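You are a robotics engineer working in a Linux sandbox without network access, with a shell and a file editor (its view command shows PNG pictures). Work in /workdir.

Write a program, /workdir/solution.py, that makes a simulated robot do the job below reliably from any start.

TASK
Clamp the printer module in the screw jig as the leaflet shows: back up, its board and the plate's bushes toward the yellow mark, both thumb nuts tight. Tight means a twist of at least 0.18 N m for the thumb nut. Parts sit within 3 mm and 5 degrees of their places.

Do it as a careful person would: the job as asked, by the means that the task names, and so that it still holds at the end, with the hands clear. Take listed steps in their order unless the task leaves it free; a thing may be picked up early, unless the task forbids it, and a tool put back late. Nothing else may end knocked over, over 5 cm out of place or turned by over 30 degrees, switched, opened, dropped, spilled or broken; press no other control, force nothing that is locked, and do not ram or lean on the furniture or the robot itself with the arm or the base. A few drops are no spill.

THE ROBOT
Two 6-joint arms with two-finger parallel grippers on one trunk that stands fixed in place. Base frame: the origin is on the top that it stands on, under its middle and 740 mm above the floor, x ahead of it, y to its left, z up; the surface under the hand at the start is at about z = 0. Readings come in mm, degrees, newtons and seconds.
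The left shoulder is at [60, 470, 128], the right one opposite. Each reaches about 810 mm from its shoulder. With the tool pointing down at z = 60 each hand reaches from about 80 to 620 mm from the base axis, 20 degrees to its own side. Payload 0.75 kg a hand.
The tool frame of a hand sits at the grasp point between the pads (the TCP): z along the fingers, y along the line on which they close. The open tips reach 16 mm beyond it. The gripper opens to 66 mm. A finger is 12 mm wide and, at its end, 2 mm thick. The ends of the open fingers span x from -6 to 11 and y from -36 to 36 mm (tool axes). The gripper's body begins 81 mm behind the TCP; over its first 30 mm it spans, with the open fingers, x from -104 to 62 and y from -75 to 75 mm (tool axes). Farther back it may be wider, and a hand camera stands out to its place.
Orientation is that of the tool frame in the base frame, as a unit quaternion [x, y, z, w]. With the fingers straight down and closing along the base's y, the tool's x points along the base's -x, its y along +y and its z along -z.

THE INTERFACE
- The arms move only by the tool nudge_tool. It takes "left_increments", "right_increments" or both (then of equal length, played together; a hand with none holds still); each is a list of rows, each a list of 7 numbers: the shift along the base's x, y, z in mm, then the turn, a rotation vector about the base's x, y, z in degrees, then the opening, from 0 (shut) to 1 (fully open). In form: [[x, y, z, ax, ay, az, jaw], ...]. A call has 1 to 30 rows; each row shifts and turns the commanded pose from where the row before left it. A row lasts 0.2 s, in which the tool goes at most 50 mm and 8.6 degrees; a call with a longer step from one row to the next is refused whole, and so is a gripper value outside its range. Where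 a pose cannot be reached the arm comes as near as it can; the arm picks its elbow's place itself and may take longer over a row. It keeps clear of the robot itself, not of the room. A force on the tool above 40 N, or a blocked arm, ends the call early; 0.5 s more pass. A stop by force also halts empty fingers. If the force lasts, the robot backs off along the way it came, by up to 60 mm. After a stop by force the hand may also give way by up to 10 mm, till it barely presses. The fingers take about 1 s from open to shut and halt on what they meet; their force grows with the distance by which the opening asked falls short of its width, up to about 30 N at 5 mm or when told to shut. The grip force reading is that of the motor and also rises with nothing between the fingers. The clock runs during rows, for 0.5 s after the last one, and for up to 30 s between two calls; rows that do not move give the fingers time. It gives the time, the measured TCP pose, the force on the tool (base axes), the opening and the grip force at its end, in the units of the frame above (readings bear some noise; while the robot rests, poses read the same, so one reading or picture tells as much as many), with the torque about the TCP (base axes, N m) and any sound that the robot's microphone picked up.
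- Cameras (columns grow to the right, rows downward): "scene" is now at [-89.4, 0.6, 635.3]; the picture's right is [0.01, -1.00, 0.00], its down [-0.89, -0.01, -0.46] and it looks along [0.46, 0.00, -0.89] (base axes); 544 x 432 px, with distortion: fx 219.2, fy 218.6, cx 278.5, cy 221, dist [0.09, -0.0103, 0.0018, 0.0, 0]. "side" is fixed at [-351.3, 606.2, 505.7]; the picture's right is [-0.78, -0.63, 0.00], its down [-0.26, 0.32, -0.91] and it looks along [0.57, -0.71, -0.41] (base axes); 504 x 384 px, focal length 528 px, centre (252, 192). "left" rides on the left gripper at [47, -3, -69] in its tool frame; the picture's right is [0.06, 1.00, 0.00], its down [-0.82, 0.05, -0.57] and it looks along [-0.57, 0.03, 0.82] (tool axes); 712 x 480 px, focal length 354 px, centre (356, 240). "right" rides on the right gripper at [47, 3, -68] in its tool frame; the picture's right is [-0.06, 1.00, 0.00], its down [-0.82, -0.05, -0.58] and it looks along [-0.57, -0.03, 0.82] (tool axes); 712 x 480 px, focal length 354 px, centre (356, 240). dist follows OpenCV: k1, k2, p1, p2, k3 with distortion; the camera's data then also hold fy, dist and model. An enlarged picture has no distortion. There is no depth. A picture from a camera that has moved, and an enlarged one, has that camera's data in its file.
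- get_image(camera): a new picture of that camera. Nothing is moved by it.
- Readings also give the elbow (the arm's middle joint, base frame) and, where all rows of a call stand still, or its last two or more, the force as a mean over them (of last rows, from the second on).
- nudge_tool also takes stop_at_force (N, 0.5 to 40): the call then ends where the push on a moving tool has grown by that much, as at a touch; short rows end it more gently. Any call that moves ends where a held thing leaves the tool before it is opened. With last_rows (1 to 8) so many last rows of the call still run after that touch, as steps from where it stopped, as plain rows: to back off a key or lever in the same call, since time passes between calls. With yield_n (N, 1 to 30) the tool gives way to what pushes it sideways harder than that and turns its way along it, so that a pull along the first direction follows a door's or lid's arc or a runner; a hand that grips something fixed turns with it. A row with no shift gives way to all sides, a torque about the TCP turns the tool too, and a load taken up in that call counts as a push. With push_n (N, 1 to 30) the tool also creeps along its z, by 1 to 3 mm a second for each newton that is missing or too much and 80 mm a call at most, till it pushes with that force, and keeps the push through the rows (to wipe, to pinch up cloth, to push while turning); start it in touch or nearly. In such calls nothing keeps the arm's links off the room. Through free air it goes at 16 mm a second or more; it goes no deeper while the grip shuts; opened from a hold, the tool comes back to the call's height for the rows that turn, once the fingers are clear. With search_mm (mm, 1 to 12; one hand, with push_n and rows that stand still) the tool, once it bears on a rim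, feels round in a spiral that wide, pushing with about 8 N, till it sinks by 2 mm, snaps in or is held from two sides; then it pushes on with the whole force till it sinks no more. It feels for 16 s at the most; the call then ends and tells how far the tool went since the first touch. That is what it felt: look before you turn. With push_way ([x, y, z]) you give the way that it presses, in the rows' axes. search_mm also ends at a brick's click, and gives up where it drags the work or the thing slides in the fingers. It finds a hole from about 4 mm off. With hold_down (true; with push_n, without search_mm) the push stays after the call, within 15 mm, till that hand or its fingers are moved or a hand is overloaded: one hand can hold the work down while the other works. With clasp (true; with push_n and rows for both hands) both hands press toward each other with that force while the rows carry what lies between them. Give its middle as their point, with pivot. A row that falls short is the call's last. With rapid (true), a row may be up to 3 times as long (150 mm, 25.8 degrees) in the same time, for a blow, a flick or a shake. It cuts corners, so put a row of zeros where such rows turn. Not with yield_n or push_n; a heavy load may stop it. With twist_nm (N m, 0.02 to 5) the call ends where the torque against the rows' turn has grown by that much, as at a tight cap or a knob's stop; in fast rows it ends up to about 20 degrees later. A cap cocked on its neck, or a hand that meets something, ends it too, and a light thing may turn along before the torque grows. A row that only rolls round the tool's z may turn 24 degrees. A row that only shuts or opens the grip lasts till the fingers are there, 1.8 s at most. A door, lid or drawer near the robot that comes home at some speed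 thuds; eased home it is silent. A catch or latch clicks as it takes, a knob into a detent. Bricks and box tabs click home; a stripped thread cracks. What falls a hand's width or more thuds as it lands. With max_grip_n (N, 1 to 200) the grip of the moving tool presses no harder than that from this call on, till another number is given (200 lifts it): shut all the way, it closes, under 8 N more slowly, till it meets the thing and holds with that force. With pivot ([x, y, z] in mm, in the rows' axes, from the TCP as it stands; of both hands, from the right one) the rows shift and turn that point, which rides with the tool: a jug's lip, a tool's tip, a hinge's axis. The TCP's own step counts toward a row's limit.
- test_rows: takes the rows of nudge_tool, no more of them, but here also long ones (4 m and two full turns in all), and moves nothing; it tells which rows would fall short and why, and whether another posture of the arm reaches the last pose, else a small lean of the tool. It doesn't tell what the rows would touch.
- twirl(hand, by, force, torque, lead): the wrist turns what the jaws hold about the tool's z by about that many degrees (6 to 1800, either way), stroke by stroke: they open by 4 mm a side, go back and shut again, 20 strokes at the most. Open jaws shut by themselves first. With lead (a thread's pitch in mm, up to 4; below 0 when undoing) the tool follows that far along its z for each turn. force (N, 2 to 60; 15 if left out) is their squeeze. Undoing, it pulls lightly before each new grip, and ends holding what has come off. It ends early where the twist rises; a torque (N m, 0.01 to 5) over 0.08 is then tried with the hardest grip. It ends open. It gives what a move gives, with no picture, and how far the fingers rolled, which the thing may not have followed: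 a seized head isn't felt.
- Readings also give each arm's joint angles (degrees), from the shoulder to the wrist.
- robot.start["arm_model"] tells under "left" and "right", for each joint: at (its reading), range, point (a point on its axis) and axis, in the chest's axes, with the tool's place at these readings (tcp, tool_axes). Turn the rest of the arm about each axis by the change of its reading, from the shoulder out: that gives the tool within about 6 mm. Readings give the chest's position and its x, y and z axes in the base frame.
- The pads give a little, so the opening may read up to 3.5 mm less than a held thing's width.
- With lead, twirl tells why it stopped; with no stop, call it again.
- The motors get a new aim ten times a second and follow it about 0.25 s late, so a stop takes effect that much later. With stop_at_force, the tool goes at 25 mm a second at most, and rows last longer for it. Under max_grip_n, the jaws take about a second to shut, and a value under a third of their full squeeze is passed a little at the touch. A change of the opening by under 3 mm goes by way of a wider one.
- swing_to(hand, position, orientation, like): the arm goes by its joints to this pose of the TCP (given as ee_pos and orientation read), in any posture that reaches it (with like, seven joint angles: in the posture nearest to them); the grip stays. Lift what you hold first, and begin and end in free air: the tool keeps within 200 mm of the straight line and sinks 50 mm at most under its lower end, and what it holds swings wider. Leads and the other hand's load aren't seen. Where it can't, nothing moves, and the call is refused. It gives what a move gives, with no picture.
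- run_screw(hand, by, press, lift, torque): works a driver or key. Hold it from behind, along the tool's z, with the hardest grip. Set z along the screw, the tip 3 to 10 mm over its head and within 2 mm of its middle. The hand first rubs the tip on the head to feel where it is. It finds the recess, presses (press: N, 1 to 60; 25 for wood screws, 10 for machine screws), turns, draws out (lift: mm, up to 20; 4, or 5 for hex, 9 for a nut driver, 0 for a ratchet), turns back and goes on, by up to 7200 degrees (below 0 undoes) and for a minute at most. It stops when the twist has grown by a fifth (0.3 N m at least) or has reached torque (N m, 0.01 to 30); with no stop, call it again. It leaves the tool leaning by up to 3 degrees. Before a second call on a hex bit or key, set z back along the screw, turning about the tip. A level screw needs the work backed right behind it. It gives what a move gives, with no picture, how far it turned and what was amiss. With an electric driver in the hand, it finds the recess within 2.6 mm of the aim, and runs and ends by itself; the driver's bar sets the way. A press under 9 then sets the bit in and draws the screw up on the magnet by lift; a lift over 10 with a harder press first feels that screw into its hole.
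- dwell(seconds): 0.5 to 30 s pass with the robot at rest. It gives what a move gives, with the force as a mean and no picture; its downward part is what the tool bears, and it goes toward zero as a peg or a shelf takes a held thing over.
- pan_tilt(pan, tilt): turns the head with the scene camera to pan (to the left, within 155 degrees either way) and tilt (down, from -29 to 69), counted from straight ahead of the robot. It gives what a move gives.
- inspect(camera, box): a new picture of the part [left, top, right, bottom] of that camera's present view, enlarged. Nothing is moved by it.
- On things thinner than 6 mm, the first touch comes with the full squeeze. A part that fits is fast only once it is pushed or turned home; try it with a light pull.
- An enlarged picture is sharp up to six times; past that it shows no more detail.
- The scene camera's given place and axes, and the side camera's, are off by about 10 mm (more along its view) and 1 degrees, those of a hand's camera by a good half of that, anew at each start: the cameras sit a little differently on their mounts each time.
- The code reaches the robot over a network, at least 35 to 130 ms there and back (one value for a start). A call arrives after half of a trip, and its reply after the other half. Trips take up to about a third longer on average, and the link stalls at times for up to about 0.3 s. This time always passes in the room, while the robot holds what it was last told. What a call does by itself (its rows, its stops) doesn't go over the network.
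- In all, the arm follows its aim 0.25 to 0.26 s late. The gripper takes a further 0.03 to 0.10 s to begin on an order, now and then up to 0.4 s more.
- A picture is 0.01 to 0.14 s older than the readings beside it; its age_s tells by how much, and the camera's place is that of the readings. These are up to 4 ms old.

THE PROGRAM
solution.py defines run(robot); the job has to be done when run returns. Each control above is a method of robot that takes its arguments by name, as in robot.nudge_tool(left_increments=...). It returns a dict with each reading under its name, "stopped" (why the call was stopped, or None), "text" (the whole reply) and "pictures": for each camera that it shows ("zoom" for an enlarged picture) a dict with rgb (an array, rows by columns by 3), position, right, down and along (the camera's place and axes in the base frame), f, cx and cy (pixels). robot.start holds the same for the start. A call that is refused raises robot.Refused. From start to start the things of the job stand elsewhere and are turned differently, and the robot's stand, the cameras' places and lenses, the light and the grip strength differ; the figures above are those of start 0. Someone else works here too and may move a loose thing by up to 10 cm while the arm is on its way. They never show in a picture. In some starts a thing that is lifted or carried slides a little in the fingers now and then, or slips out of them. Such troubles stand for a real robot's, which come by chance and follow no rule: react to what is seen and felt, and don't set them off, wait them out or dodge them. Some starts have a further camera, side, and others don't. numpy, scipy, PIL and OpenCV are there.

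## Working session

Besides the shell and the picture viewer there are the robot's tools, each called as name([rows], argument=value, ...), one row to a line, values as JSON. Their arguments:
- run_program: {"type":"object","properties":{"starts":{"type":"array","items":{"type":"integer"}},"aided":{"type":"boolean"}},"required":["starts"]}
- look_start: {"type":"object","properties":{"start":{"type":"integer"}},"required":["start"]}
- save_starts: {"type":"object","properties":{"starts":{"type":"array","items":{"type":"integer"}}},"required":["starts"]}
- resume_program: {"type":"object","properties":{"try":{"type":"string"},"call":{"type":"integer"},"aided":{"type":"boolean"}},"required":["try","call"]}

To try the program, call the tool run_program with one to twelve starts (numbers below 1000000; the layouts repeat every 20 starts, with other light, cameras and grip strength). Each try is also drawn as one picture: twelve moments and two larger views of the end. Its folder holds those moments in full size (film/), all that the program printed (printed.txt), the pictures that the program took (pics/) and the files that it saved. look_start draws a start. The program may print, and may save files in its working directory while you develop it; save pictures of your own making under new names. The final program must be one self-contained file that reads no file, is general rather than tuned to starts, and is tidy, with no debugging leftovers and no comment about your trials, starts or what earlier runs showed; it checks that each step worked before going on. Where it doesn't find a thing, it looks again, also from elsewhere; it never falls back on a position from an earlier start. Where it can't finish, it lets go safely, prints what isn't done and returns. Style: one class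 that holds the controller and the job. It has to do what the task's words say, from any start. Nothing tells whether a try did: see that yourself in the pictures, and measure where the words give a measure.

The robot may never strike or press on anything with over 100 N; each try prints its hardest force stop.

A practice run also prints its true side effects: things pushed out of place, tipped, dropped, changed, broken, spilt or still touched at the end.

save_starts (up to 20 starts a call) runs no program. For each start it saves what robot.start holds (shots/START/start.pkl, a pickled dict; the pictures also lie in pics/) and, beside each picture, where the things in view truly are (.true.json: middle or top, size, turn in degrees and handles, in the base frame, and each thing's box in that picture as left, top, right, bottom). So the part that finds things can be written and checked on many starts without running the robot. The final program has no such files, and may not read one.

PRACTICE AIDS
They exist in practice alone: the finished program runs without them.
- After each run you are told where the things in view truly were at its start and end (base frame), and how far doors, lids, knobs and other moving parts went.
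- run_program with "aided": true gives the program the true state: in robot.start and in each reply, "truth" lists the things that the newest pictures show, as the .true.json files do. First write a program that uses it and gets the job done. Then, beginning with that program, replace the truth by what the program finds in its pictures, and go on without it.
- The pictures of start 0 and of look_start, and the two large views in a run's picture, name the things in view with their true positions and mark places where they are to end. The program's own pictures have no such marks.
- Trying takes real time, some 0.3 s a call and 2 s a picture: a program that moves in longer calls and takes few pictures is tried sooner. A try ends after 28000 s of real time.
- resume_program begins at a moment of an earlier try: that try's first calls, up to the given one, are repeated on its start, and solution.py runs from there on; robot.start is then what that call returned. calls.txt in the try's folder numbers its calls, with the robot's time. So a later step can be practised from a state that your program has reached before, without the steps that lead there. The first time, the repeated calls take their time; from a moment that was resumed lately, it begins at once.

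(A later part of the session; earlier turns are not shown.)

```bash
cd /workdir && wc -l src/*.py && cat src/c_job.py
```

```text
   396 src/a_vis.py
     2 src/aim.py
   185 src/b_things.py
   903 src/c_job.py
     8 src/state.py
    18 src/x1.py
    51 src/x2.py
    63 src/x3.py
    14 src/x4.py
    53 src/x5.py
   164 src/z_dev.py
  1857 total


# ---------------------------------------------------------------- the controller and the job

HANDS = ("left", "right")
NUTS = ("nut 1", "nut 2")
LOOSE = ("nest", "module", "plate") + NUTS
FRAMES = HANDS + ("head", "left camera", "right camera", "scene camera", "jig", "leaflet") + LOOSE
SLOT = {name: slice(6 * n, 6 * n + 6) for n, name in enumerate(FRAMES)}
PARK = {"left": pose((340, 370, 236)) @ DOWN, "right": pose((340, -370, 236)) @ DOWN}
TRAVEL = 112.0      # height of the TCP that clears the jig with a thing in hand
STROKE = 150.0      # how far the hand rolls to either side when it turns a nut, in degrees
TIGHT = 0.22        # the twist that a nut has to bear, in N m
PITCH = 1.0         # of the studs' thread
RELAY = 4.0         # the cost of a move above which the part is first put down elsewhere
TIPPING = 82.0      # by how many degrees a hand can tip a toppled nut in one move
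MAST_ROOM = 215.0   # how far from the mast the hand keeps on a long way
ELBOW_ROOM = 492.0  # how far to the side an elbow can always go
ON_TABLE = spread((8, 8, 0.2), (0.1, 0.1, 6))
SHIFTED = spread(4, 6)
SLID = spread((2, 0.3, 2.5), (2.5, 5, 1.5))     # in the tool's axes, about the pads

# By how many degrees friction and sag keep each joint's aim off it after it has turned down, and up.
LAGS = np.array([[-0.12, -0.47, -0.85, -0.17, -0.25, -0.15], [0.12, -0.12, 0.1, 0.17, 0.25, 0.15]])
SHOULDER_LAG = 0.0042       # more degrees for each mm of reach, when it lifts


def kind_of(name):
    return KINDS[name.split()[0]]


class Job:
    """Keeps one estimate of where the hands, the cameras and the things are, and does the job with it.

    Each frame hangs on a parent by a pose; a hand's unknowns are the errors of its joint readings.
    Every picture corrects them all, by their joint covariance."""

    def __init__(self, robot):
        self.robot, self.reply = robot, robot.start
        self.parent, self.within, self.done, self.tight = {}, {}, {}, set()
        self.tries, self.strains, self.failed = dict.fromkeys(LOOSE, 0), {}, []
        self.doubt = np.zeros((6 * len(FRAMES), 6 * len(FRAMES)))
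        self.arms = {hand: self.new_arm(hand) for hand in HANDS}
        self.overview = self.masks = self.move = None
        self.gains = white_balance(robot.start["pictures"]["scene"]["rgb"])
        self.put("head", None, np.eye(4), spread(0, 0))
        self.put("scene camera", "head", np.eye(4), spread((9, 9, 15), 0.8))
        for hand, arm in self.arms.items():
            self.put(hand + " camera", hand, arm.mount, spread((3.5, 3.5, 7), 0.4))
            self.loosen(hand, np.diag(np.radians([2.5] * 6) ** 2))

    def new_arm(self, hand):
        start = self.robot.start
        model, chest = start["arm_model"][hand], np.array(start["chest position"])
        axes, tool = np.array(model["axis"])[JOINTS], pose(model["tcp"] + chest)
        tool[:3, :3] = Rotation.from_matrix(np.transpose(model["tool_axes"])).as_matrix()
        lens = prepare(start["pictures"][hand])
        arm = SimpleNamespace(points=np.array(model["point"])[JOINTS] + chest, tool=tool,
                              axes=axes / np.linalg.norm(axes, axis=1)[:, None], rest=np.radians(model["at"])[JOINTS],
                              limits=np.radians(model["range"])[JOINTS], offsets=np.zeros(6), habit=np.zeros((2, 6)),
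                              opening=66.0, width=start[hand + "_grip_width"], lens=lens, aim_known=False,
                              calibrated=False, drags=[], room=ELBOW_ROOM, mount=inv(self.reading(hand)) @ lens.given)
        arm.angles = arm.aim = solve(arm, self.reading(hand), arm.rest)
        arm.sense = np.sign(chain(arm, arm.angles)[1][5, 5])
        return arm

    # ------------------------------------------------------------ the estimate

    def locate(self, name):
        """A frame's pose in the base frame, and how it moves with the unknowns."""
        slope = np.zeros((6, len(self.doubt)))
        if name is None:
            return np.eye(4), slope
        if name in HANDS:
            arm = self.arms[name]
            at, slope[:, SLOT[name]] = chain(arm, arm.angles + arm.offsets)
            return at, slope
        at, slope = self.locate(self.parent[name])
        slope = adjoint(inv(self.within[name])) @ slope
        slope[:, SLOT[name]] += np.eye(6)
        return at @ self.within[name], slope

    def between(self, frame, name):
        """The pose of name in frame, and how it moves with the unknowns."""
        (first, first_slope), (second, second_slope) = self.locate(frame), self.locate(name)
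        at = inv(first) @ second
        return at, second_slope - adjoint(inv(at)) @ first_slope

    def where(self, name, frame=None):
        return self.between(frame, name)[0]

    def loosen(self, name, doubt):
        self.doubt[SLOT[name], SLOT[name]] += doubt

    def put(self, name, parent, at, doubt):
        """Forgets what was known of a frame and sets it anew."""
        self.parent[name], self.within[name] = parent, at
        self.doubt[SLOT[name]] = self.doubt[:, SLOT[name]] = 0
        self.loosen(name, doubt)

    def forget(self, name):
        self.parent.pop(name, None)
        self.within.pop(name, None)

    def hang(self, name, parent, doubt):
        """From now on a thing moves with this parent; the change may have shifted it by the doubt."""
        change = np.eye(len(self.doubt))
        at, change[SLOT[name]] = self.between(parent, name)
        self.parent[name], self.within[name] = parent, at
        self.doubt = change @ self.doubt @ change.T
        self.loosen(name, doubt)

    def expect(self, frame, name):
        """Where name should be seen in frame, the doubt about that, and the gain for what is seen."""
        at, slope = self.between(frame, name)
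        doubt = slope @ self.doubt @ slope.T + spread(0.15, 0.12)
        return at, doubt, self.doubt @ slope.T @ np.linalg.inv(doubt), slope

    def learn(self, frame, name, seen):
        """Takes in a fit of name in frame."""
        guess, doubt, gain, slope = self.expect(frame, name)
        shift = slope @ gain @ np.linalg.solve(np.linalg.inv(doubt) + seen.info, seen.pull)
        for _ in range(3):
            at, _, step_gain, _ = self.expect(frame, name)
            step = step_gain @ twist(inv(at) @ guess @ pose(shift[:3], shift[3:]))
            for hand, arm in self.arms.items():
                arm.offsets = arm.offsets + step[SLOT[hand]]
            for other in self.within:
                self.within[other] = self.within[other] @ pose(step[SLOT[other]][:3], step[SLOT[other]][3:])
        _, doubt, gain, _ = self.expect(frame, name)
        self.doubt -= gain @ (doubt - np.linalg.inv(np.linalg.inv(doubt) + seen.info)) @ gain.T
        self.doubt = (self.doubt + self.doubt.T) / 2

    # ------------------------------------------------------------ seeing

    def model(self, name):
        if name in HANDS:
            return fingers(self.arms[name].width)
        return LEAFLET if name == "leaflet" else kind_of(name).model

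    def picture(self, camera, part=None):
        """A new view from a camera, or of a part of its picture, enlarged."""
        if part is None:
            picture = self.robot.get_image(camera=camera)["pictures"][camera]
        else:
            picture = self.robot.inspect(camera=camera, box=[int(edge) for edge in part])["pictures"]["zoom"]
        view = prepare(picture, self.gains if camera == "scene" else 1)
        view.camera = camera + " camera"
        if camera == "scene":
            self.within["head"] = view.given
        return view

    def examine(self, view, name, slack=0):
        """The fit of a thing in a view, near where it is expected; slack is a further doubt about its pose."""
        guess, doubt = self.expect(view.camera, name)[:2]
        doubt = doubt + spread(0.6, 0.5) + slack
        near = [other for other in HANDS + ("jig",) + LOOSE if other != name and (
            view.camera == other + " camera"
            or other in self.within and np.linalg.norm(self.where(other, name)[:3, 3]) < 200)]
        resting = [other for other in self.within if self.parent[other] not in HANDS and view.camera != "scene camera"]
        frames = {other: name if name in resting and other in resting else view.camera for other in near}
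        others = [(self.model(other), self.where(other, frame), frame == name) for other, frame in frames.items()]
        seen = fit(view, self.model(name), guess, doubt, others)
        miss = twist(inv(guess) @ seen.at)
        seen.surprise = np.sqrt(miss @ np.linalg.solve(doubt, miss))
        seen.good = seen.support > 0.55 and seen.count >= 16 and seen.surprise < 7
        return seen

    def sight(self, view, name):
        """Whether the view shows a thing about where it is expected; if so, the estimate takes it in."""
        seen = self.examine(view, name)
        if seen.good:
            self.learn(view.camera, name, seen)
        return seen.good

    def follow_up(self, view, name, slack=SHIFTED):
        """Whether the view shows a thing where it is expected or, if that fits clearly better, within the slack."""
        seen = self.examine(view, name)
        shifted = seen if seen.good and seen.support > 0.92 else self.examine(view, name, slack)
        if shifted.good and shifted.support > seen.good * seen.support + 0.06:
            self.loosen(name, slack)
            seen = shifted
        if seen.good:
            self.learn(view.camera, name, seen)
        return seen.good

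    def close_view(self, point):
        """An enlarged view from the head of what is round a point."""
        x, y = project(self.overview, apply(self.where(None, "scene camera"), point))
        half = np.array([1.26, 1]) * 125 * self.overview.f / np.linalg.norm(point - self.where("head")[:3, 3])
        x, y = np.clip((x, y), half, self.overview.size - half)
        return self.picture("scene", (x - half[0], y - half[1], x + half[0], y + half[1]))

    def guesses(self, name, view, spot, tumbled):
        """The likeliest poses of a thing at a spot, each with its doubt: at rest on the table, or lying anyhow."""
        camera, model = self.where("scene camera"), self.model(name)
        if not tumbled:
            found = [at for attitudes in ([[np.eye(4), DOWN], ON_RIM] if name in NUTS else [UPRIGHT])
                     for at in matches(view, camera, model, spot, attitudes, 0)[:4]]
            turns = [adjoint(pose(turn=twist(at)[3:])) for at in found]
            return [(at, turn.T @ ON_TABLE @ turn) for at, turn in zip(found, turns)]
        at_jig = np.all(np.abs(apply(self.where(None, "jig"), spot)[:2]) < 125)
        found = []
        for floor in (4, 40) if at_jig else (0,):
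            for at in matches(view, camera, model, spot, TUMBLED, floor)[:10]:
                eye = np.r_[(inv(at) @ camera)[:3, 3], 0, 0, 0]
                found.append((at, spread(4, 9) + np.outer(eye, eye) * (0.025 if at_jig else 0.008) ** 2))
        return found

    def find(self, name, last):
        """Finds a thing among the patches of its colour in the overview, or round where it last was."""
        kind, views = kind_of(name), {}
        twins = [self.where(other)[:3, 3] for other in self.within if name in NUTS and other in NUTS]
        spots = [(x, y, 10) for x, y, _ in patches(self.masks, kind.colour, kind.size)] + last
        best = SimpleNamespace(rating=0.55, guess=None)
        for tumbled in (False, True) if "jig" in self.within else (False,):
            for spot in spots:
                if best.rating > 0.78:
                    break
                if spot not in views:
                    views[spot] = self.close_view(np.array(spot))
                for guess, doubt in self.guesses(name, views[spot], np.array(spot), tumbled):
                    self.put(name, None, guess, doubt)
                    seen = self.examine(views[spot], name)
                    at = self.where("scene camera") @ seen.at
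                    rating = seen.support - tumbled * (0.08 + 0.02 * (1 - at[2, 2]))
                    if seen.good and seen.count > 24 and rating > best.rating and all(
                            np.linalg.norm(twin - at[:3, 3]) > 20 for twin in twins):
                        best = SimpleNamespace(rating=rating, guess=guess, doubt=doubt, seen=seen)
        if best.guess is None:
            self.forget(name)
            return False
        self.put(name, None, best.guess, best.doubt)
        self.learn("scene camera", name, best.seen)
        return True

    def look_round(self, pan=0, tilt=60):
        """With the hands out of the way, takes an overview of the table."""
        for hand in HANDS:
            self.park(hand)
        self.call("pan_tilt", pan=pan, tilt=tilt)
        self.overview = self.picture("scene")
        self.masks = table_colours(self.overview, self.where("scene camera"))
        for x, y, turn in patches(self.masks, "white", (20, 400), front=True)[:1]:
            self.put("leaflet", None, level(x, y, 0, turn), spread(0, 0))
        for arm in self.arms.values() if pan == 0 else ():
            edge = mat_edge(self.overview, self.where("scene camera"), np.sign(arm.points[1, 1]))
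            arm.room = max(ELBOW_ROOM, edge - 115)

    def survey(self):
        """Finds the jig and the parts that are not yet in it, from other angles if need be."""
        names = ["jig"] * ("jig" not in self.within) + [name for name in LOOSE if name not in self.done]
        last = {name: [tuple(self.where(name)[:3, 3] * (1, 1, 0))] if name in self.within else [] for name in names}
        for name in names:
            self.forget(name)
        for pan, tilt in ((0, 60), (25, 55), (-25, 55), (0, 69)):
            self.look_round(pan, tilt)
            names = [name for name in names if not self.find(name, last[name])]
            if not names:
                break

    def calibrate(self, hand):
        """Learns from the look of the fingers how the hand's camera really sits."""
        arm = self.arms[hand]
        for opening in (20, 66):
            self.grip(hand, opening)
            arm.calibrated |= self.sight(self.picture(hand), hand)

    # ------------------------------------------------------------ moving

    def reading(self, hand):
        at = pose(self.reply[hand + "_ee_pos"])
        at[:3, :3] = Rotation.from_quat(self.reply[hand + "_orientation"]).as_matrix()
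        return at

    def call(self, control, **arguments):
        """Works a control and takes in the readings; the farther an arm has gone, the less its errors are known."""
        self.reply = getattr(self.robot, control)(**arguments)
        for hand, arm in self.arms.items():
            moved = twist(inv(chain(arm, arm.angles)[0]) @ self.reading(hand))
< truncated lines 294-613 >
..._of(move.name).width) < 7

    def check_hold(self, move, view):
        """Makes sure that the thing is still in the hand; the estimate follows it if it has slid."""
        self.loosen(move.name, spread(0.3, 0.4))
        pads = adjoint(self.where(move.hand, move.name) @ pose(TIP * 0.6))
        slacks = pads @ SLID @ pads.T, SHIFTED
        if not (self.holds(move) and any(self.follow_up(view, move.name, slack) for slack in slacks)):
            raise RuntimeError(f"the {move.name} is not in the hand as it should be")

    def look_down(self, move):
        """A look at the held thing and the jig; the nest hides the jig but for a stud that shows in its hole."""
        view = self.picture(move.hand)
        self.check_hold(move, view)
        self.sight(view, "jig")
        if "plate" in self.done:
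            self.sight(view, "plate")
        if move.name == "nest" and self.height(move) < STUD_TOP - BED:
            near = np.array([np.copysign(STUD, self.where(move.hand, "jig")[0, 3]), 0, STUD_TOP])
            seen = stud_top(view, self.where("jig", view.camera), near)
            if seen.good:
                self.learn(view.camera, "jig", seen)

    def over(self, move, up=0.0, across=(0, 0)):
        """The tool's pose that brings the held thing above its place."""
        return raised(self.where(move.frame) @ move.place @ self.where(move.hand, move.name), up, across)

    def height(self, move):
        return self.where(move.name, move.frame)[2, 3] - move.place[2, 3]

    def lookouts(self, move, up):
        """Two shifts from above a thing's place from which the camera best sees the jig past the held thing."""
        hand, camera, rated = move.hand, move.hand + " camera", []
        others = ([(self.model(other), self.where(other, camera), False) for other in (hand, move.name)]
                  + [(self.model(other), self.where(other, "jig"), True) for other in self.done])
        for across in [(reach * np.cos(a), reach * np.sin(a)) for reach in (40, 80) for a in np.arange(8) * np.pi / 4]:
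            at = self.over(move, up, across)
            if self.posture(hand, at) is not None and self.clearance(at, 66, move.name) > 8:
                jig = inv(at @ self.where(camera, hand)) @ self.where("jig")
                vague = max(vagueness(self.arms[hand].lens, jig @ level(5 * s, 5 * s, 0), others) for s in SIDES)
                rated.append((vague, across))
        last = [across for _, across in sorted(rated, key=lambda entry: entry[0] + np.hypot(*entry[1]) / 130)][:1]
        return [across for _, across in sorted(rated) if np.hypot(*np.subtract(across, last[0])) > 60][:1] + last

    def approach(self, move):
        """Brings the held thing over its place in the jig, by way of looks from around it."""
        up = max(STUD_TOP + 16 - move.place[2, 3], 26)
        for n, across in enumerate(self.lookouts(move, up) + [(0, 0)]):
            (self.go if n else self.travel)(move.hand, self.feasible(move.hand, self.over(move, up, across)), 4)
            self.look_down(move)

    def trim(self, move, up, shift):
        """Turns the wrist's joints till the shoulder alone will bring the held thing to this height over its place."""
        last, share = np.zeros(3), np.ones(3)
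        for _ in range(8):
            at, slope = self.between(move.frame, move.name)
            miss = twist(inv(at) @ raised(move.place, up, shift)) * (1, 1, 1, 1, 1, move.name not in NUTS)
            turn = np.linalg.solve(slope[[0, 1, 2, 5], SLOT[move.hand]][:, [1, 3, 4, 5]], miss[[0, 1, 2, 5]])[1:]
            turn *= np.abs(turn) > np.radians((0.11, 0.1, 0.25))
            if not turn.any():
                break
            last, share = turn, np.where(turn * last < 0, share / 2, share)
            self.jog(move.hand, np.r_[0, 0, 0, share * turn])

    def dip(self, move, by):
        """Lowers the held thing a little by the shoulder alone, or lifts it."""
        at, slope = self.locate(move.name)
        self.jog(move.hand, np.eye(6)[1] * by / -(at[2, :3] @ slope[:3, SLOT[move.hand]])[1])

    def lower(self, move, up, push=1.0):
        """Lowers the held thing to this height. Whether it got there before the shoulder's aim led by push degrees."""
        arm = self.arms[move.hand]
        for _ in range(14):
            gap, aside = self.height(move) - up, (self.where(move.name, move.frame) - move.place)[:2, 3]
            strain = (arm.aim - arm.angles - self.lags(move.hand, arm.angles)[1])[1]
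            if gap < 0.5 or strain > np.radians(push) or np.hypot(*aside) > 6:
                break
            self.dip(move, min(gap + 0.5, 4))
        return gap < 0.5

    def seat(self, move):
        """Lowers the held thing straight till it bears on its place; the module would skid if pressed into the nest."""
        height = self.height(move)
        for up in np.linspace(height, 2, int(height / 8) + 2)[1:] if height > 4 else ():
            if self.step(move.hand, self.over(move, up), 8, free=False)[2] < -5:
                break
        self.lower(move, 1.6 if move.frame and move.name == "module" else -5)

    def slide_in(self, move):
        """Lowers the held thing past the rim and on to its place. Whether it got there."""
        if not self.lower(move, kind_of(move.name).entry - 3.5):
            return False
        self.seat(move)
        return self.height(move) < 3

    def catch_thread(self, move):
        """Sets the held nut on its stud and turns it. Whether it then holds against a light pull."""
        self.lower(move, kind_of(move.name).entry + 2)
        self.lower(move, kind_of(move.name).entry - 3.5, push=0.3)
        self.roll(move.hand, STROKE, 12, twist_nm=TIGHT)
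        height = self.height(move)
        self.dip(move, -7)
        return self.holds(move) and self.height(move) < height + 2.5

    def insert(self, move):
        """Leads the held thing into its place; where it meets a rim, lifts it, looks again and tries beside."""
        entry = kind_of(move.name).entry
        for shift in [(0, 0)] * 3 + [(0.8 * np.cos(a), 0.8 * np.sin(a)) for a in np.arange(4) * 2.4]:
            for _ in range(3):
                self.go(move.hand, self.over(move, entry + 5), 1.6, 3, 15)
                self.look_down(move)
                if np.linalg.norm(self.left_to(move.hand, self.over(move))[[0, 1, 3, 4]]) < 2.5:
                    break
            if self.where(move.hand, move.name)[:3, 2] @ move.grasp[:3, 2] < np.cos(np.radians(11)):
                raise RuntimeError(f"the {move.name} has turned too far in the fingers")
            self.trim(move, entry, shift)
            if (self.catch_thread if move.name in NUTS else self.slide_in)(move):
                return
            self.ease(move.hand)
        raise RuntimeError(f"the {move.name} does not go into its place")

    def stroke(self, move):
        """Takes a nut on its stud afresh and turns it on. Whether it has come tight."""
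        hand, name = move.hand, move.name
        self.grip(hand, 41)
        self.roll(hand, -STROKE, 20, twist_nm=TIGHT)
        for up in (0,) if self.arms[hand].aim_known else (TRAVEL - move.place[2, 3] - 22, 20, 0):
            view = self.picture(hand)
            for other in ("jig", "plate", name):
                self.sight(view, other)
            at = self.where(hand, "jig")
            turn = np.degrees(np.arctan2(-at[1, 0], -at[0, 0]))
            target = level(*move.place[:2, 3], move.place[2, 3] + max(self.height(move), 0) + 22 + up, turn) @ DOWN
            self.go(hand, self.feasible(hand, self.where("jig") @ target), 2 + up / 5, 3, 10)
        self.ease(hand)
        self.grip(hand, 0)
        if not self.holds(move):
            del self.done[name]
            raise RuntimeError(f"the {name} is not on its stud")
        start = self.wound(hand)
        stopped = not self.roll(hand, STROKE, 12, twist_nm=TIGHT)
        self.within[name] = raised(self.within[name], PITCH * (start - self.wound(hand)) / 360)
        self.loosen(name, spread((0, 0, 0.3), 0))
        if not stopped:
            self.arms[hand].drags.append(self.twisting(hand))
        tight = stopped and self.height(move) < 2 and self.bears_twist(move)
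        self.ease(hand)
        return tight

    def twisting(self, hand):
        """The torque with which the hand turns clockwise, its own friction included."""
        return -self.reading(hand)[:3, 2] @ self.reply[hand + "_torque"]

    def bears_twist(self, move):
        """Whether the held nut stands up to a slow further turn, beyond the drag felt while it ran free."""
        for _ in range(4):
            self.roll(move.hand, self.wound(move.hand) + 5, 3)
            if self.twisting(move.hand) > TIGHT + np.mean(self.arms[move.hand].drags or [0.1]):
                return True
        return False

    def tighten(self, move):
        """Runs a nut that is on its thread down, stroke by stroke, till it is tight."""
        for _ in range(12):
            if self.stroke(move):
                self.tight.add(move.name)
                break
        self.grip(move.hand, kind_of(move.name).opening)
        self.rise(move.hand)
        if move.name not in self.tight:
            raise RuntimeError(f"the {move.name} does not come tight")

    def release(self, move):
        """Eases off, opens and draws the hand up."""
        self.ease(move.hand)
        self.hang(move.name, move.frame, spread(0.7, 0.7))
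        self.grip(move.hand, kind_of(move.name).opening)
        self.rise(move.hand)

    def set_down(self, move):
        """Puts the held thing on the table."""
        self.travel(move.hand, self.feasible(move.hand, self.over(move, 25)))
        self.seat(move)
        self.release(move)

    def accept(self, name):
        """Whether a part sits well within the allowance of a place of its own; if so, it counts as done."""
        allowed = min(1.4 + 0.4 * self.tries[name], 2.8)
        for place in kind_of(name).places if name not in NUTS else ():
            off = twist(inv(place) @ self.where(name, "jig"))
            if np.hypot(*off[:2]) < allowed and off[2] < 2.8 and np.degrees(np.linalg.norm(off[3:])) < 1.6 * allowed:
                self.hang(name, "jig", spread(0, 0))
                self.done[name] = place
        return name in self.done

    def install(self, move):
        """Puts the held part in its place in the jig, and looks at how it sits."""
        hand, name = move.hand, move.name
        self.approach(move)
        self.insert(move)
        self.release(move)
        self.tries[name] += 1
        view = self.picture(hand)
        self.sight(view, "jig")
        self.loosen(name, spread((1.5, 1.5, 1), (1, 1, 2)))
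        if not self.follow_up(view, name):
            raise RuntimeError(f"the {name} is not to be seen in its place")
        self.accept(name)

    def screw_on(self, move):
        """Starts the held nut on its stud, with the wrist wound back, and tightens it."""
        arm = self.arms[move.hand]
        wound = arm.sense * np.degrees(solve(arm, self.over(move), arm.rest)[5])
        move.place = move.place @ level(0, 0, 0, wound + 100)
        self.approach(move)
        self.insert(move)
        self.ease(move.hand)
        height = kind_of(move.name).entry - 1.7
        self.put(move.name, "jig", raised(move.place, height), spread((0.2, 0.2, 0.5), 0.3))
        self.done[move.name] = move.place
        self.tighten(move)

    # ------------------------------------------------------------ the job

    def let_go(self):
        """After a setback: puts a held thing down on the table, and frees the hand."""
        move = self.move
        if move is None:
            return
        if self.parent.get(move.name) == move.hand and self.holds(move):
            self.rise(move.hand)
            grasp, self.strains = self.where(move.hand, move.name), {}
            flat = abs(move.origin[2, 3]) < 3 and move.origin[2, 2] > 0.998
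            move.frame, move.place = None, move.origin if flat else min(
                self.spots(move.name) + [move.origin], key=lambda at: self.strain(move.hand, at @ grasp, 66, move.name))
            self.set_down(move)
        else:
            self.ease(move.hand)
            self.grip(move.hand, kind_of(move.name).opening)
            self.rise(move.hand)

    def advance(self):
        """Does the next step of the job."""
        if any(name in self.done and name not in self.tight for name in NUTS):
            move = self.move
            at = self.where("jig") @ move.place @ move.grasp
            self.travel(move.hand, self.feasible(move.hand, raised(at, TRAVEL - at[2, 3])), 6)
            self.arms[move.hand].aim_known = False
            self.tighten(move)
            return
        move = self.next_move()
        self.look_over(move)
        if self.accept(move.name):
            self.rise(move.hand)
            return
        self.pick(move)
        if move.frame is None:
            self.set_down(move)
            self.survey()
        elif move.name in NUTS:
            self.screw_on(move)
        else:
            self.install(move)

    def review(self):
        """With the hands clear, looks over the jig. Gives what is not done."""
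        undone = [f"the {name} is not in the jig" for name in LOOSE if name not in self.done]
        undone += [f"the {name} is not tight" for name in NUTS if name in self.done and name not in self.tight]
        try:
            self.let_go()
            self.look_round()
        except (RuntimeError, self.robot.Refused) as trouble:
            return undone + [f"the hands may not be clear: {trouble}"]
        if self.done:
            view = self.close_view(apply(self.where("jig"), (0, 0, 30)))
            self.sight(view, "jig")
            showing = [name for name in self.done if name != "module" or "plate" not in self.done]
            undone += [f"the {name} is not to be seen in its place" for name in showing if not self.sight(view, name)]
        return undone

    def work(self):
        """Does step after step; after a setback it frees the hand, looks round again and goes on."""
        setbacks, upset = 0, True
        for _ in range(40):
            if len(self.tight) == len(NUTS) or setbacks == 12:
                break
            try:
                if upset:
                    self.let_go()
                    self.survey()
                for hand in [hand for hand in HANDS if not self.arms[hand].calibrated]:
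                    self.calibrate(hand)
                self.advance()
                upset = False
            except (RuntimeError, self.robot.Refused) as trouble:
                print("Setback:", trouble)
                setbacks, upset = setbacks + 1, True
                self.failed += [self.move] if self.move else []
        undone = self.review()
        print("Not done: " + "; ".join(undone) if undone else "The module is clamped and both nuts are tight.")


def run(robot):
    Job(robot).work()
```

```bash
cd /workdir && cat src/b_things.py
```

```text
# ---------------------------------------------------------------- the things (z up from the foot, y toward the mark)

SIDES = (-1, 1)
STUD, BED, POST_TOP, STUD_TOP = 58.0, 12.0, 49.5, 62.0

JIG = shape(
    box("steel", (-89.4, 89.4), (-59.45, 59.45), (11.3, 11.5)),
    box("yellow", (-65.1, 65.1), (44.4, 57.5), (12.7, 12.8)),
    box("mixed", (-65.1, 65.1), (57.5, 60), (11, 12.8)),
    *[("grey", [(80 * s + 4.5 * np.sin(a), 50 * r + 4.5 * np.cos(a), z) for a in np.arange(6) * np.pi / 3
                for z in (BED, 14.3)], ()) for s in SIDES for r in SIDES],
    *[disc("grey", STUD * s, 0, 6.05, (BED, 44)) for s in SIDES],
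    *[disc("mixed", STUD * s, 0, radius, zs, sides=12) for s in SIDES
      for radius, zs in ((6.05, (44, POST_TOP)), (3, (POST_TOP, STUD_TOP)))])

NEST = shape(
    box("brown", (-70, 70), (-34.85, 34.85), (0, 4.5), holes=[(STUD * s, 0, 6.9) for s in SIDES]),
    *[box("brown", (37.5 * s, 49.8 * s), (-34.85, 34.85), (4.5, 20.3), 1.7) for s in SIDES],
    *[box("brown", (24 * s, 39.5 * s), (31.2 * r, 34.85 * r), (4.5, 20.3), 1.5) for s in SIDES for r in SIDES])

CHEEK = [(-20, 2), (-27.7, 7.3), (-27.9, 15.9), (-21.7, 27.1), (-13, 32), (10.9, 32), (12.8, 25), (14, 2)]
MODULE = shape(
    bar("black", (-31, 31), arc(-5.9, 10.5, 21.7, range(40, 191, 10))),
    *[bar("black", (31 * s, 32.9 * s), CHEEK) for s in SIDES],
    box("black", (-28.4, 31.1), (12, 29.1), (4, 22.6)),
    box("black", (-35.9, -31.2), (16.1, 25.9), (9, 19.1)),
    box("steel", (-28.8, 28.8), (13.7, 15.7), (23.3, 23.8)),
    box("steel", (30.6, 34.3), (16.5, 27.3), (20.7, 23.4)),
    *[disc("yellow", 21 * s, 22.5, 2.2, (22.7, 22.8), sides=16) for s in SIDES],
    bar("yellow", (-35.8, -35.5), arc(-4, 15.1, 10, range(0, 360, 20))),
    box("white", (8, 13.9), (19.6, 26), (22.8, 25.3)),
    box("white", (-13.4, -10), (20, 22.2), (23.6, 23.9)),
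    box("white", (14.1, 19.9), (31, 34), (26.5, 30.9)),
    bar("brown", (-8.2, 2.1), [(28.5, 14), (33.1, 23.8), (34.4, 30.1)]),
    *[box("mixed", *sizes) for sizes in (
        ((-35.4, 35.5), (-20, 29), (0, 8.5)), ((-33, 33), (-27.5, -18), (0, 6)), ((-35, 35.5), (-20, 11), (8, 19)),
        ((-30.5, 30.5), (9.5, 13), (22, 26)), ((-31.2, -28.4), (12, 28.2), (4, 22.3)),
        ((31.1, 36), (16, 27), (8, 18)), ((11, 17), (28.5, 33), (19, 27)))])

PLATE = shape(
    box("red", (-70, 70), (-16, 31), (0, 6.1), holes=[(STUD * s, 0, 3.5) for s in SIDES]),
    box("black", (-15.6, 15.6), (-6.6, 6.6), (7.1, 22), 1.2),
    box("mixed", (-15.6, 15.6), (-6.6, 6.6), (6.1, 7.1)),
    *[disc("steel", 21 * s, 22.55, 5, (9.9, 10)) for s in SIDES],
    *[disc("mixed", 21 * s, 22.55, 4.9, (6.1, 9.9), sides=12) for s in SIDES])

NUT = shape(disc("brass", 0, 0, 13.9, (5.5, 16), 0.3, sides=32), disc("bore", 0, 0, 3.3, (16, 16.1)),
            disc("mixed", 0, 0, 7, (0.2, 5.5), sides=12), disc("brass", 0, 0, 6.8, (0.1, 0.2), sides=12),
            disc("bore", 0, 0, 3.3, (0, 0.1)))

LEAFLET = shape(("white", [(x, y, z) for x, z in ((-10, 0), (115, 270), (190, 0)) for y in (-220, 220)], ()))
ROBOT = shape(("black", [(x - 0.15 * z, y, z) for x, y, z in disc("black", 0, 0, 48, (0, 600), sides=12)[1]], ()),
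              *[disc("black", 60, 470 * s, 105, (0, 130), sides=12) for s in SIDES])

HAND = shape(box("black", (-25, 25), (-60, 60), (-81, -40)), box("black", (20, 62), (-20, 20), (-81, -55)),
             box("black", (-30, 30), (-75, 75), (-240, -81)), box("black", (-104, 62), (-40, 40), (-240, -81)))

DOWN = pitched(180)
TIP = np.array([3.4, 0, 16])


def fingers(width):
    """The fingers in the tool's frame at this opening."""
    wedge = ([(x, y, 16) for x in (-1.5, 8.4) for y in (-0.1, 1.67)]
             + [(x, y, -30) for x in (-18.2, 17.4) for y in (4.55, 22.4)])
    root = [(x, y, -24) for x in (-17, 17) for y in (3, 21)] + [(x, y, -55) for x in (-28, 30) for y in (6, 34)]
    return shape(*[(colour, [(x, s * (width / 2 + y), z) for x, y, z in corners], ())
                   for s in SIDES for colour, corners in (("black", wedge), ("mixed", root))])


def hand_points(width):
    """Points on the outside of the hand, in the tool's frame, at this opening."""
    tips = [(TIP[0] + x * (5 + 0.28 * up) - 0.08 * up, s * (width / 2 + y), 16 - up) for up in range(0, 71, 7)
            for x in (-1, 0, 1) for y in (0.1 * up, 1.7 + 0.45 * up) for s in SIDES]
    body = [(x, y, z) for x in (-104, -60, -20, 20, 62) for y in (-75, -35, 0, 35, 75) for z in (-81, -135)
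            if abs(y) < 40 or abs(x) < 30]
    return np.array(tips + body + [(60, 0, -55), (0, 0, -240)])


def gap_to(model, points):
    """About how far the nearest of these points, in a shape's frame, is from it."""
    hulls = map(np.vstack, zip(model.planes, model.bounds))
    return min((planes[:, :3] @ points.T + planes[:, 3:]).max(0).min() for planes in hulls)


def vagueness(view, at, others):
    """How vaguely, in mm, a view would place the studs of a jig that is at this pose behind other shapes."""
    slope = slopes(view, outline(view, JIG, at, others, step=12), at) / 3
    doubt = np.linalg.inv(slope.T @ slope + np.linalg.inv(spread((5, 5, 3), (0.7, 0.7, 2))))
    return np.sqrt(doubt[0, 0] + doubt[1, 1] + doubt[5, 5] * STUD ** 2)


def grasps(tips, turns, leans, cost=0.0):
    """Poses of the tool on a thing, each with its cost: tips at a point, turned, leaning about the closing line."""
    return [(level(*tip, turn) @ DOWN @ pitched(lean) @ pose(-TIP), cost + abs(lean) / 10)
            for tip in tips for turn in turns for lean in leans]


def lying(attitude):
    """The pose of a nut that touches the table in this attitude."""
    return raised(attitude, -apply(attitude, NUT.corners)[:, 2].min())


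def tippers(tilt):
    """Grasps across the knob of a nut that is pitched by so many degrees, upright or leaning the same way."""
    return [(pose((0, 0, 10.7)) @ pitched(lean - tilt) @ DOWN @ level(0, 0, depth, turn) @ pose(-TIP), cost)
            for lean in (0, 20, 37, 44) for depth, shallow in ((5, 0), (1.5, 0.5))
            for turn, cost in ((0, shallow), (180, shallow + 1))]


UPRIGHT = [level(0, 0, 0, yaw) for yaw in range(0, 360, 10)]
ON_RIM = [turn @ pitched(90) for turn in UPRIGHT]
TUMBLED = [level(0, 0, 0, yaw) @ pose(turn=np.radians(tilt) * np.array([np.cos(a), np.sin(a), 0]))
           for tilt in (0, 15, 35, 60, 90, 135, 180) for a in np.arange(8 if tilt % 180 else 1) * np.pi / 4
           for yaw in range(0, 360, 15)]

# colour and size: its patch in a picture from above; width and opening: of the fingers on it and on the way to it;
# grasps: for putting it in place; lifts: further ones, for only moving it; slant: of the fingers' way down to it;
# places: in the jig; entry: how far above its place it first may touch.
KINDS = {
    "jig": SimpleNamespace(model=JIG, colour="white", size=(180, 120)),
    "nest": SimpleNamespace(
        model=NEST, colour="brown", size=(140, 70), width=11.5, opening=32, slant=0,
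        lifts=grasps([(43.7 * s, 0, 9) for s in SIDES], (90, -90), (0, 15, -15, 28, -28)),
        grasps=[grasp for s in SIDES for r in SIDES for lean in (0, 6, 12)
                for grasp in grasps([(43.7 * s, (18.2 - lean / 3) * r, 10)], [90 * r], [lean])],
        places=[level(0, 0, BED), level(0, 0, BED, 180)], entry=POST_TOP - BED),
    "module": SimpleNamespace(
        model=MODULE, colour="black", size=(64, 64), width=58, opening=66, slant=0.17, lifts=[],
        grasps=grasps([(0, 2.3, 9)], (0, 180), (0, 10, -10, 20, -20, 28, -28)),
        places=[level(0, 0, BED + 4.5)], entry=16),
    "plate": SimpleNamespace(
        model=PLATE, colour="red", size=(140, 47), width=30.5, opening=52, slant=0, lifts=[],
        grasps=[grasp for turn, cost in ((90, 0), (-90, 1.5))
                for grasp in grasps([(0, 0, 10)], [turn], (0, 10, -10, 20, -20), cost)],
        places=[level(0, 0, POST_TOP)], entry=STUD_TOP - POST_TOP),
    "nut": SimpleNamespace(
        model=NUT, colour="brass", size=(26, 26), width=27, opening=48, slant=0,
        lifts=grasps([(0, 0, 6)], range(0, 360, 30), (15, -15, 28, -28)),
        grasps=[(level(0, 0, 20, turn) @ DOWN, 0) for turn in range(0, 360, 30)],
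        places=[level(STUD * s, 0, POST_TOP + 6) for s in SIDES], entry=STUD_TOP - POST_TOP - 6),
}


# ---------------------------------------------------------------- the arm's joints

JOINTS = [0, 1, 3, 4, 5, 6]


def chain(arm, angles):
    """The tool's pose at these joint angles, and how it moves in its own frame with each joint."""
    at, slope = np.eye(4), np.zeros((6, 6))
    for j, (point, axis) in enumerate(zip(arm.points, arm.axes)):
        slope[:3, j], slope[3:, j] = at[:3, :3] @ point + at[:3, 3], at[:3, :3] @ axis
        turn = pose(turn=axis * (angles[j] - arm.rest[j]))
        turn[:3, 3] = point - turn[:3, :3] @ point
        at = at @ turn
    at = at @ arm.tool
    slope[:3] = np.cross(slope[3:].T, at[:3, 3] - slope[:3].T).T
    return at, np.r_[at[:3, :3].T @ slope[:3], at[:3, :3].T @ slope[3:]]


def joint(arm, angles, n):
    """Where one of the arm's joints is at these angles."""
    return apply(chain(arm, np.r_[angles[:n], arm.rest[n:]])[0] @ inv(arm.tool), arm.points[n])


def solve(arm, target, angles):
    """Joint angles near these that bring the tool to the target, or None if there are none."""
    for _ in range(25):
        at, slope = chain(arm, angles)
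        miss = twist(inv(at) @ target)
        if np.abs(miss).max() < 1e-5:
            return (angles + np.pi) % (2 * np.pi) - np.pi
        step = np.linalg.lstsq(slope, miss, rcond=None)[0]
        angles = angles + step / max(1, np.abs(step[:5]).max() / 0.4)
        angles[2] = max(angles[2], 0.25)
    return None


def raised(at, up, across=(0, 0)):
    """A pose after a shift along the base's axes."""
    return pose((*across, up)) @ at
```

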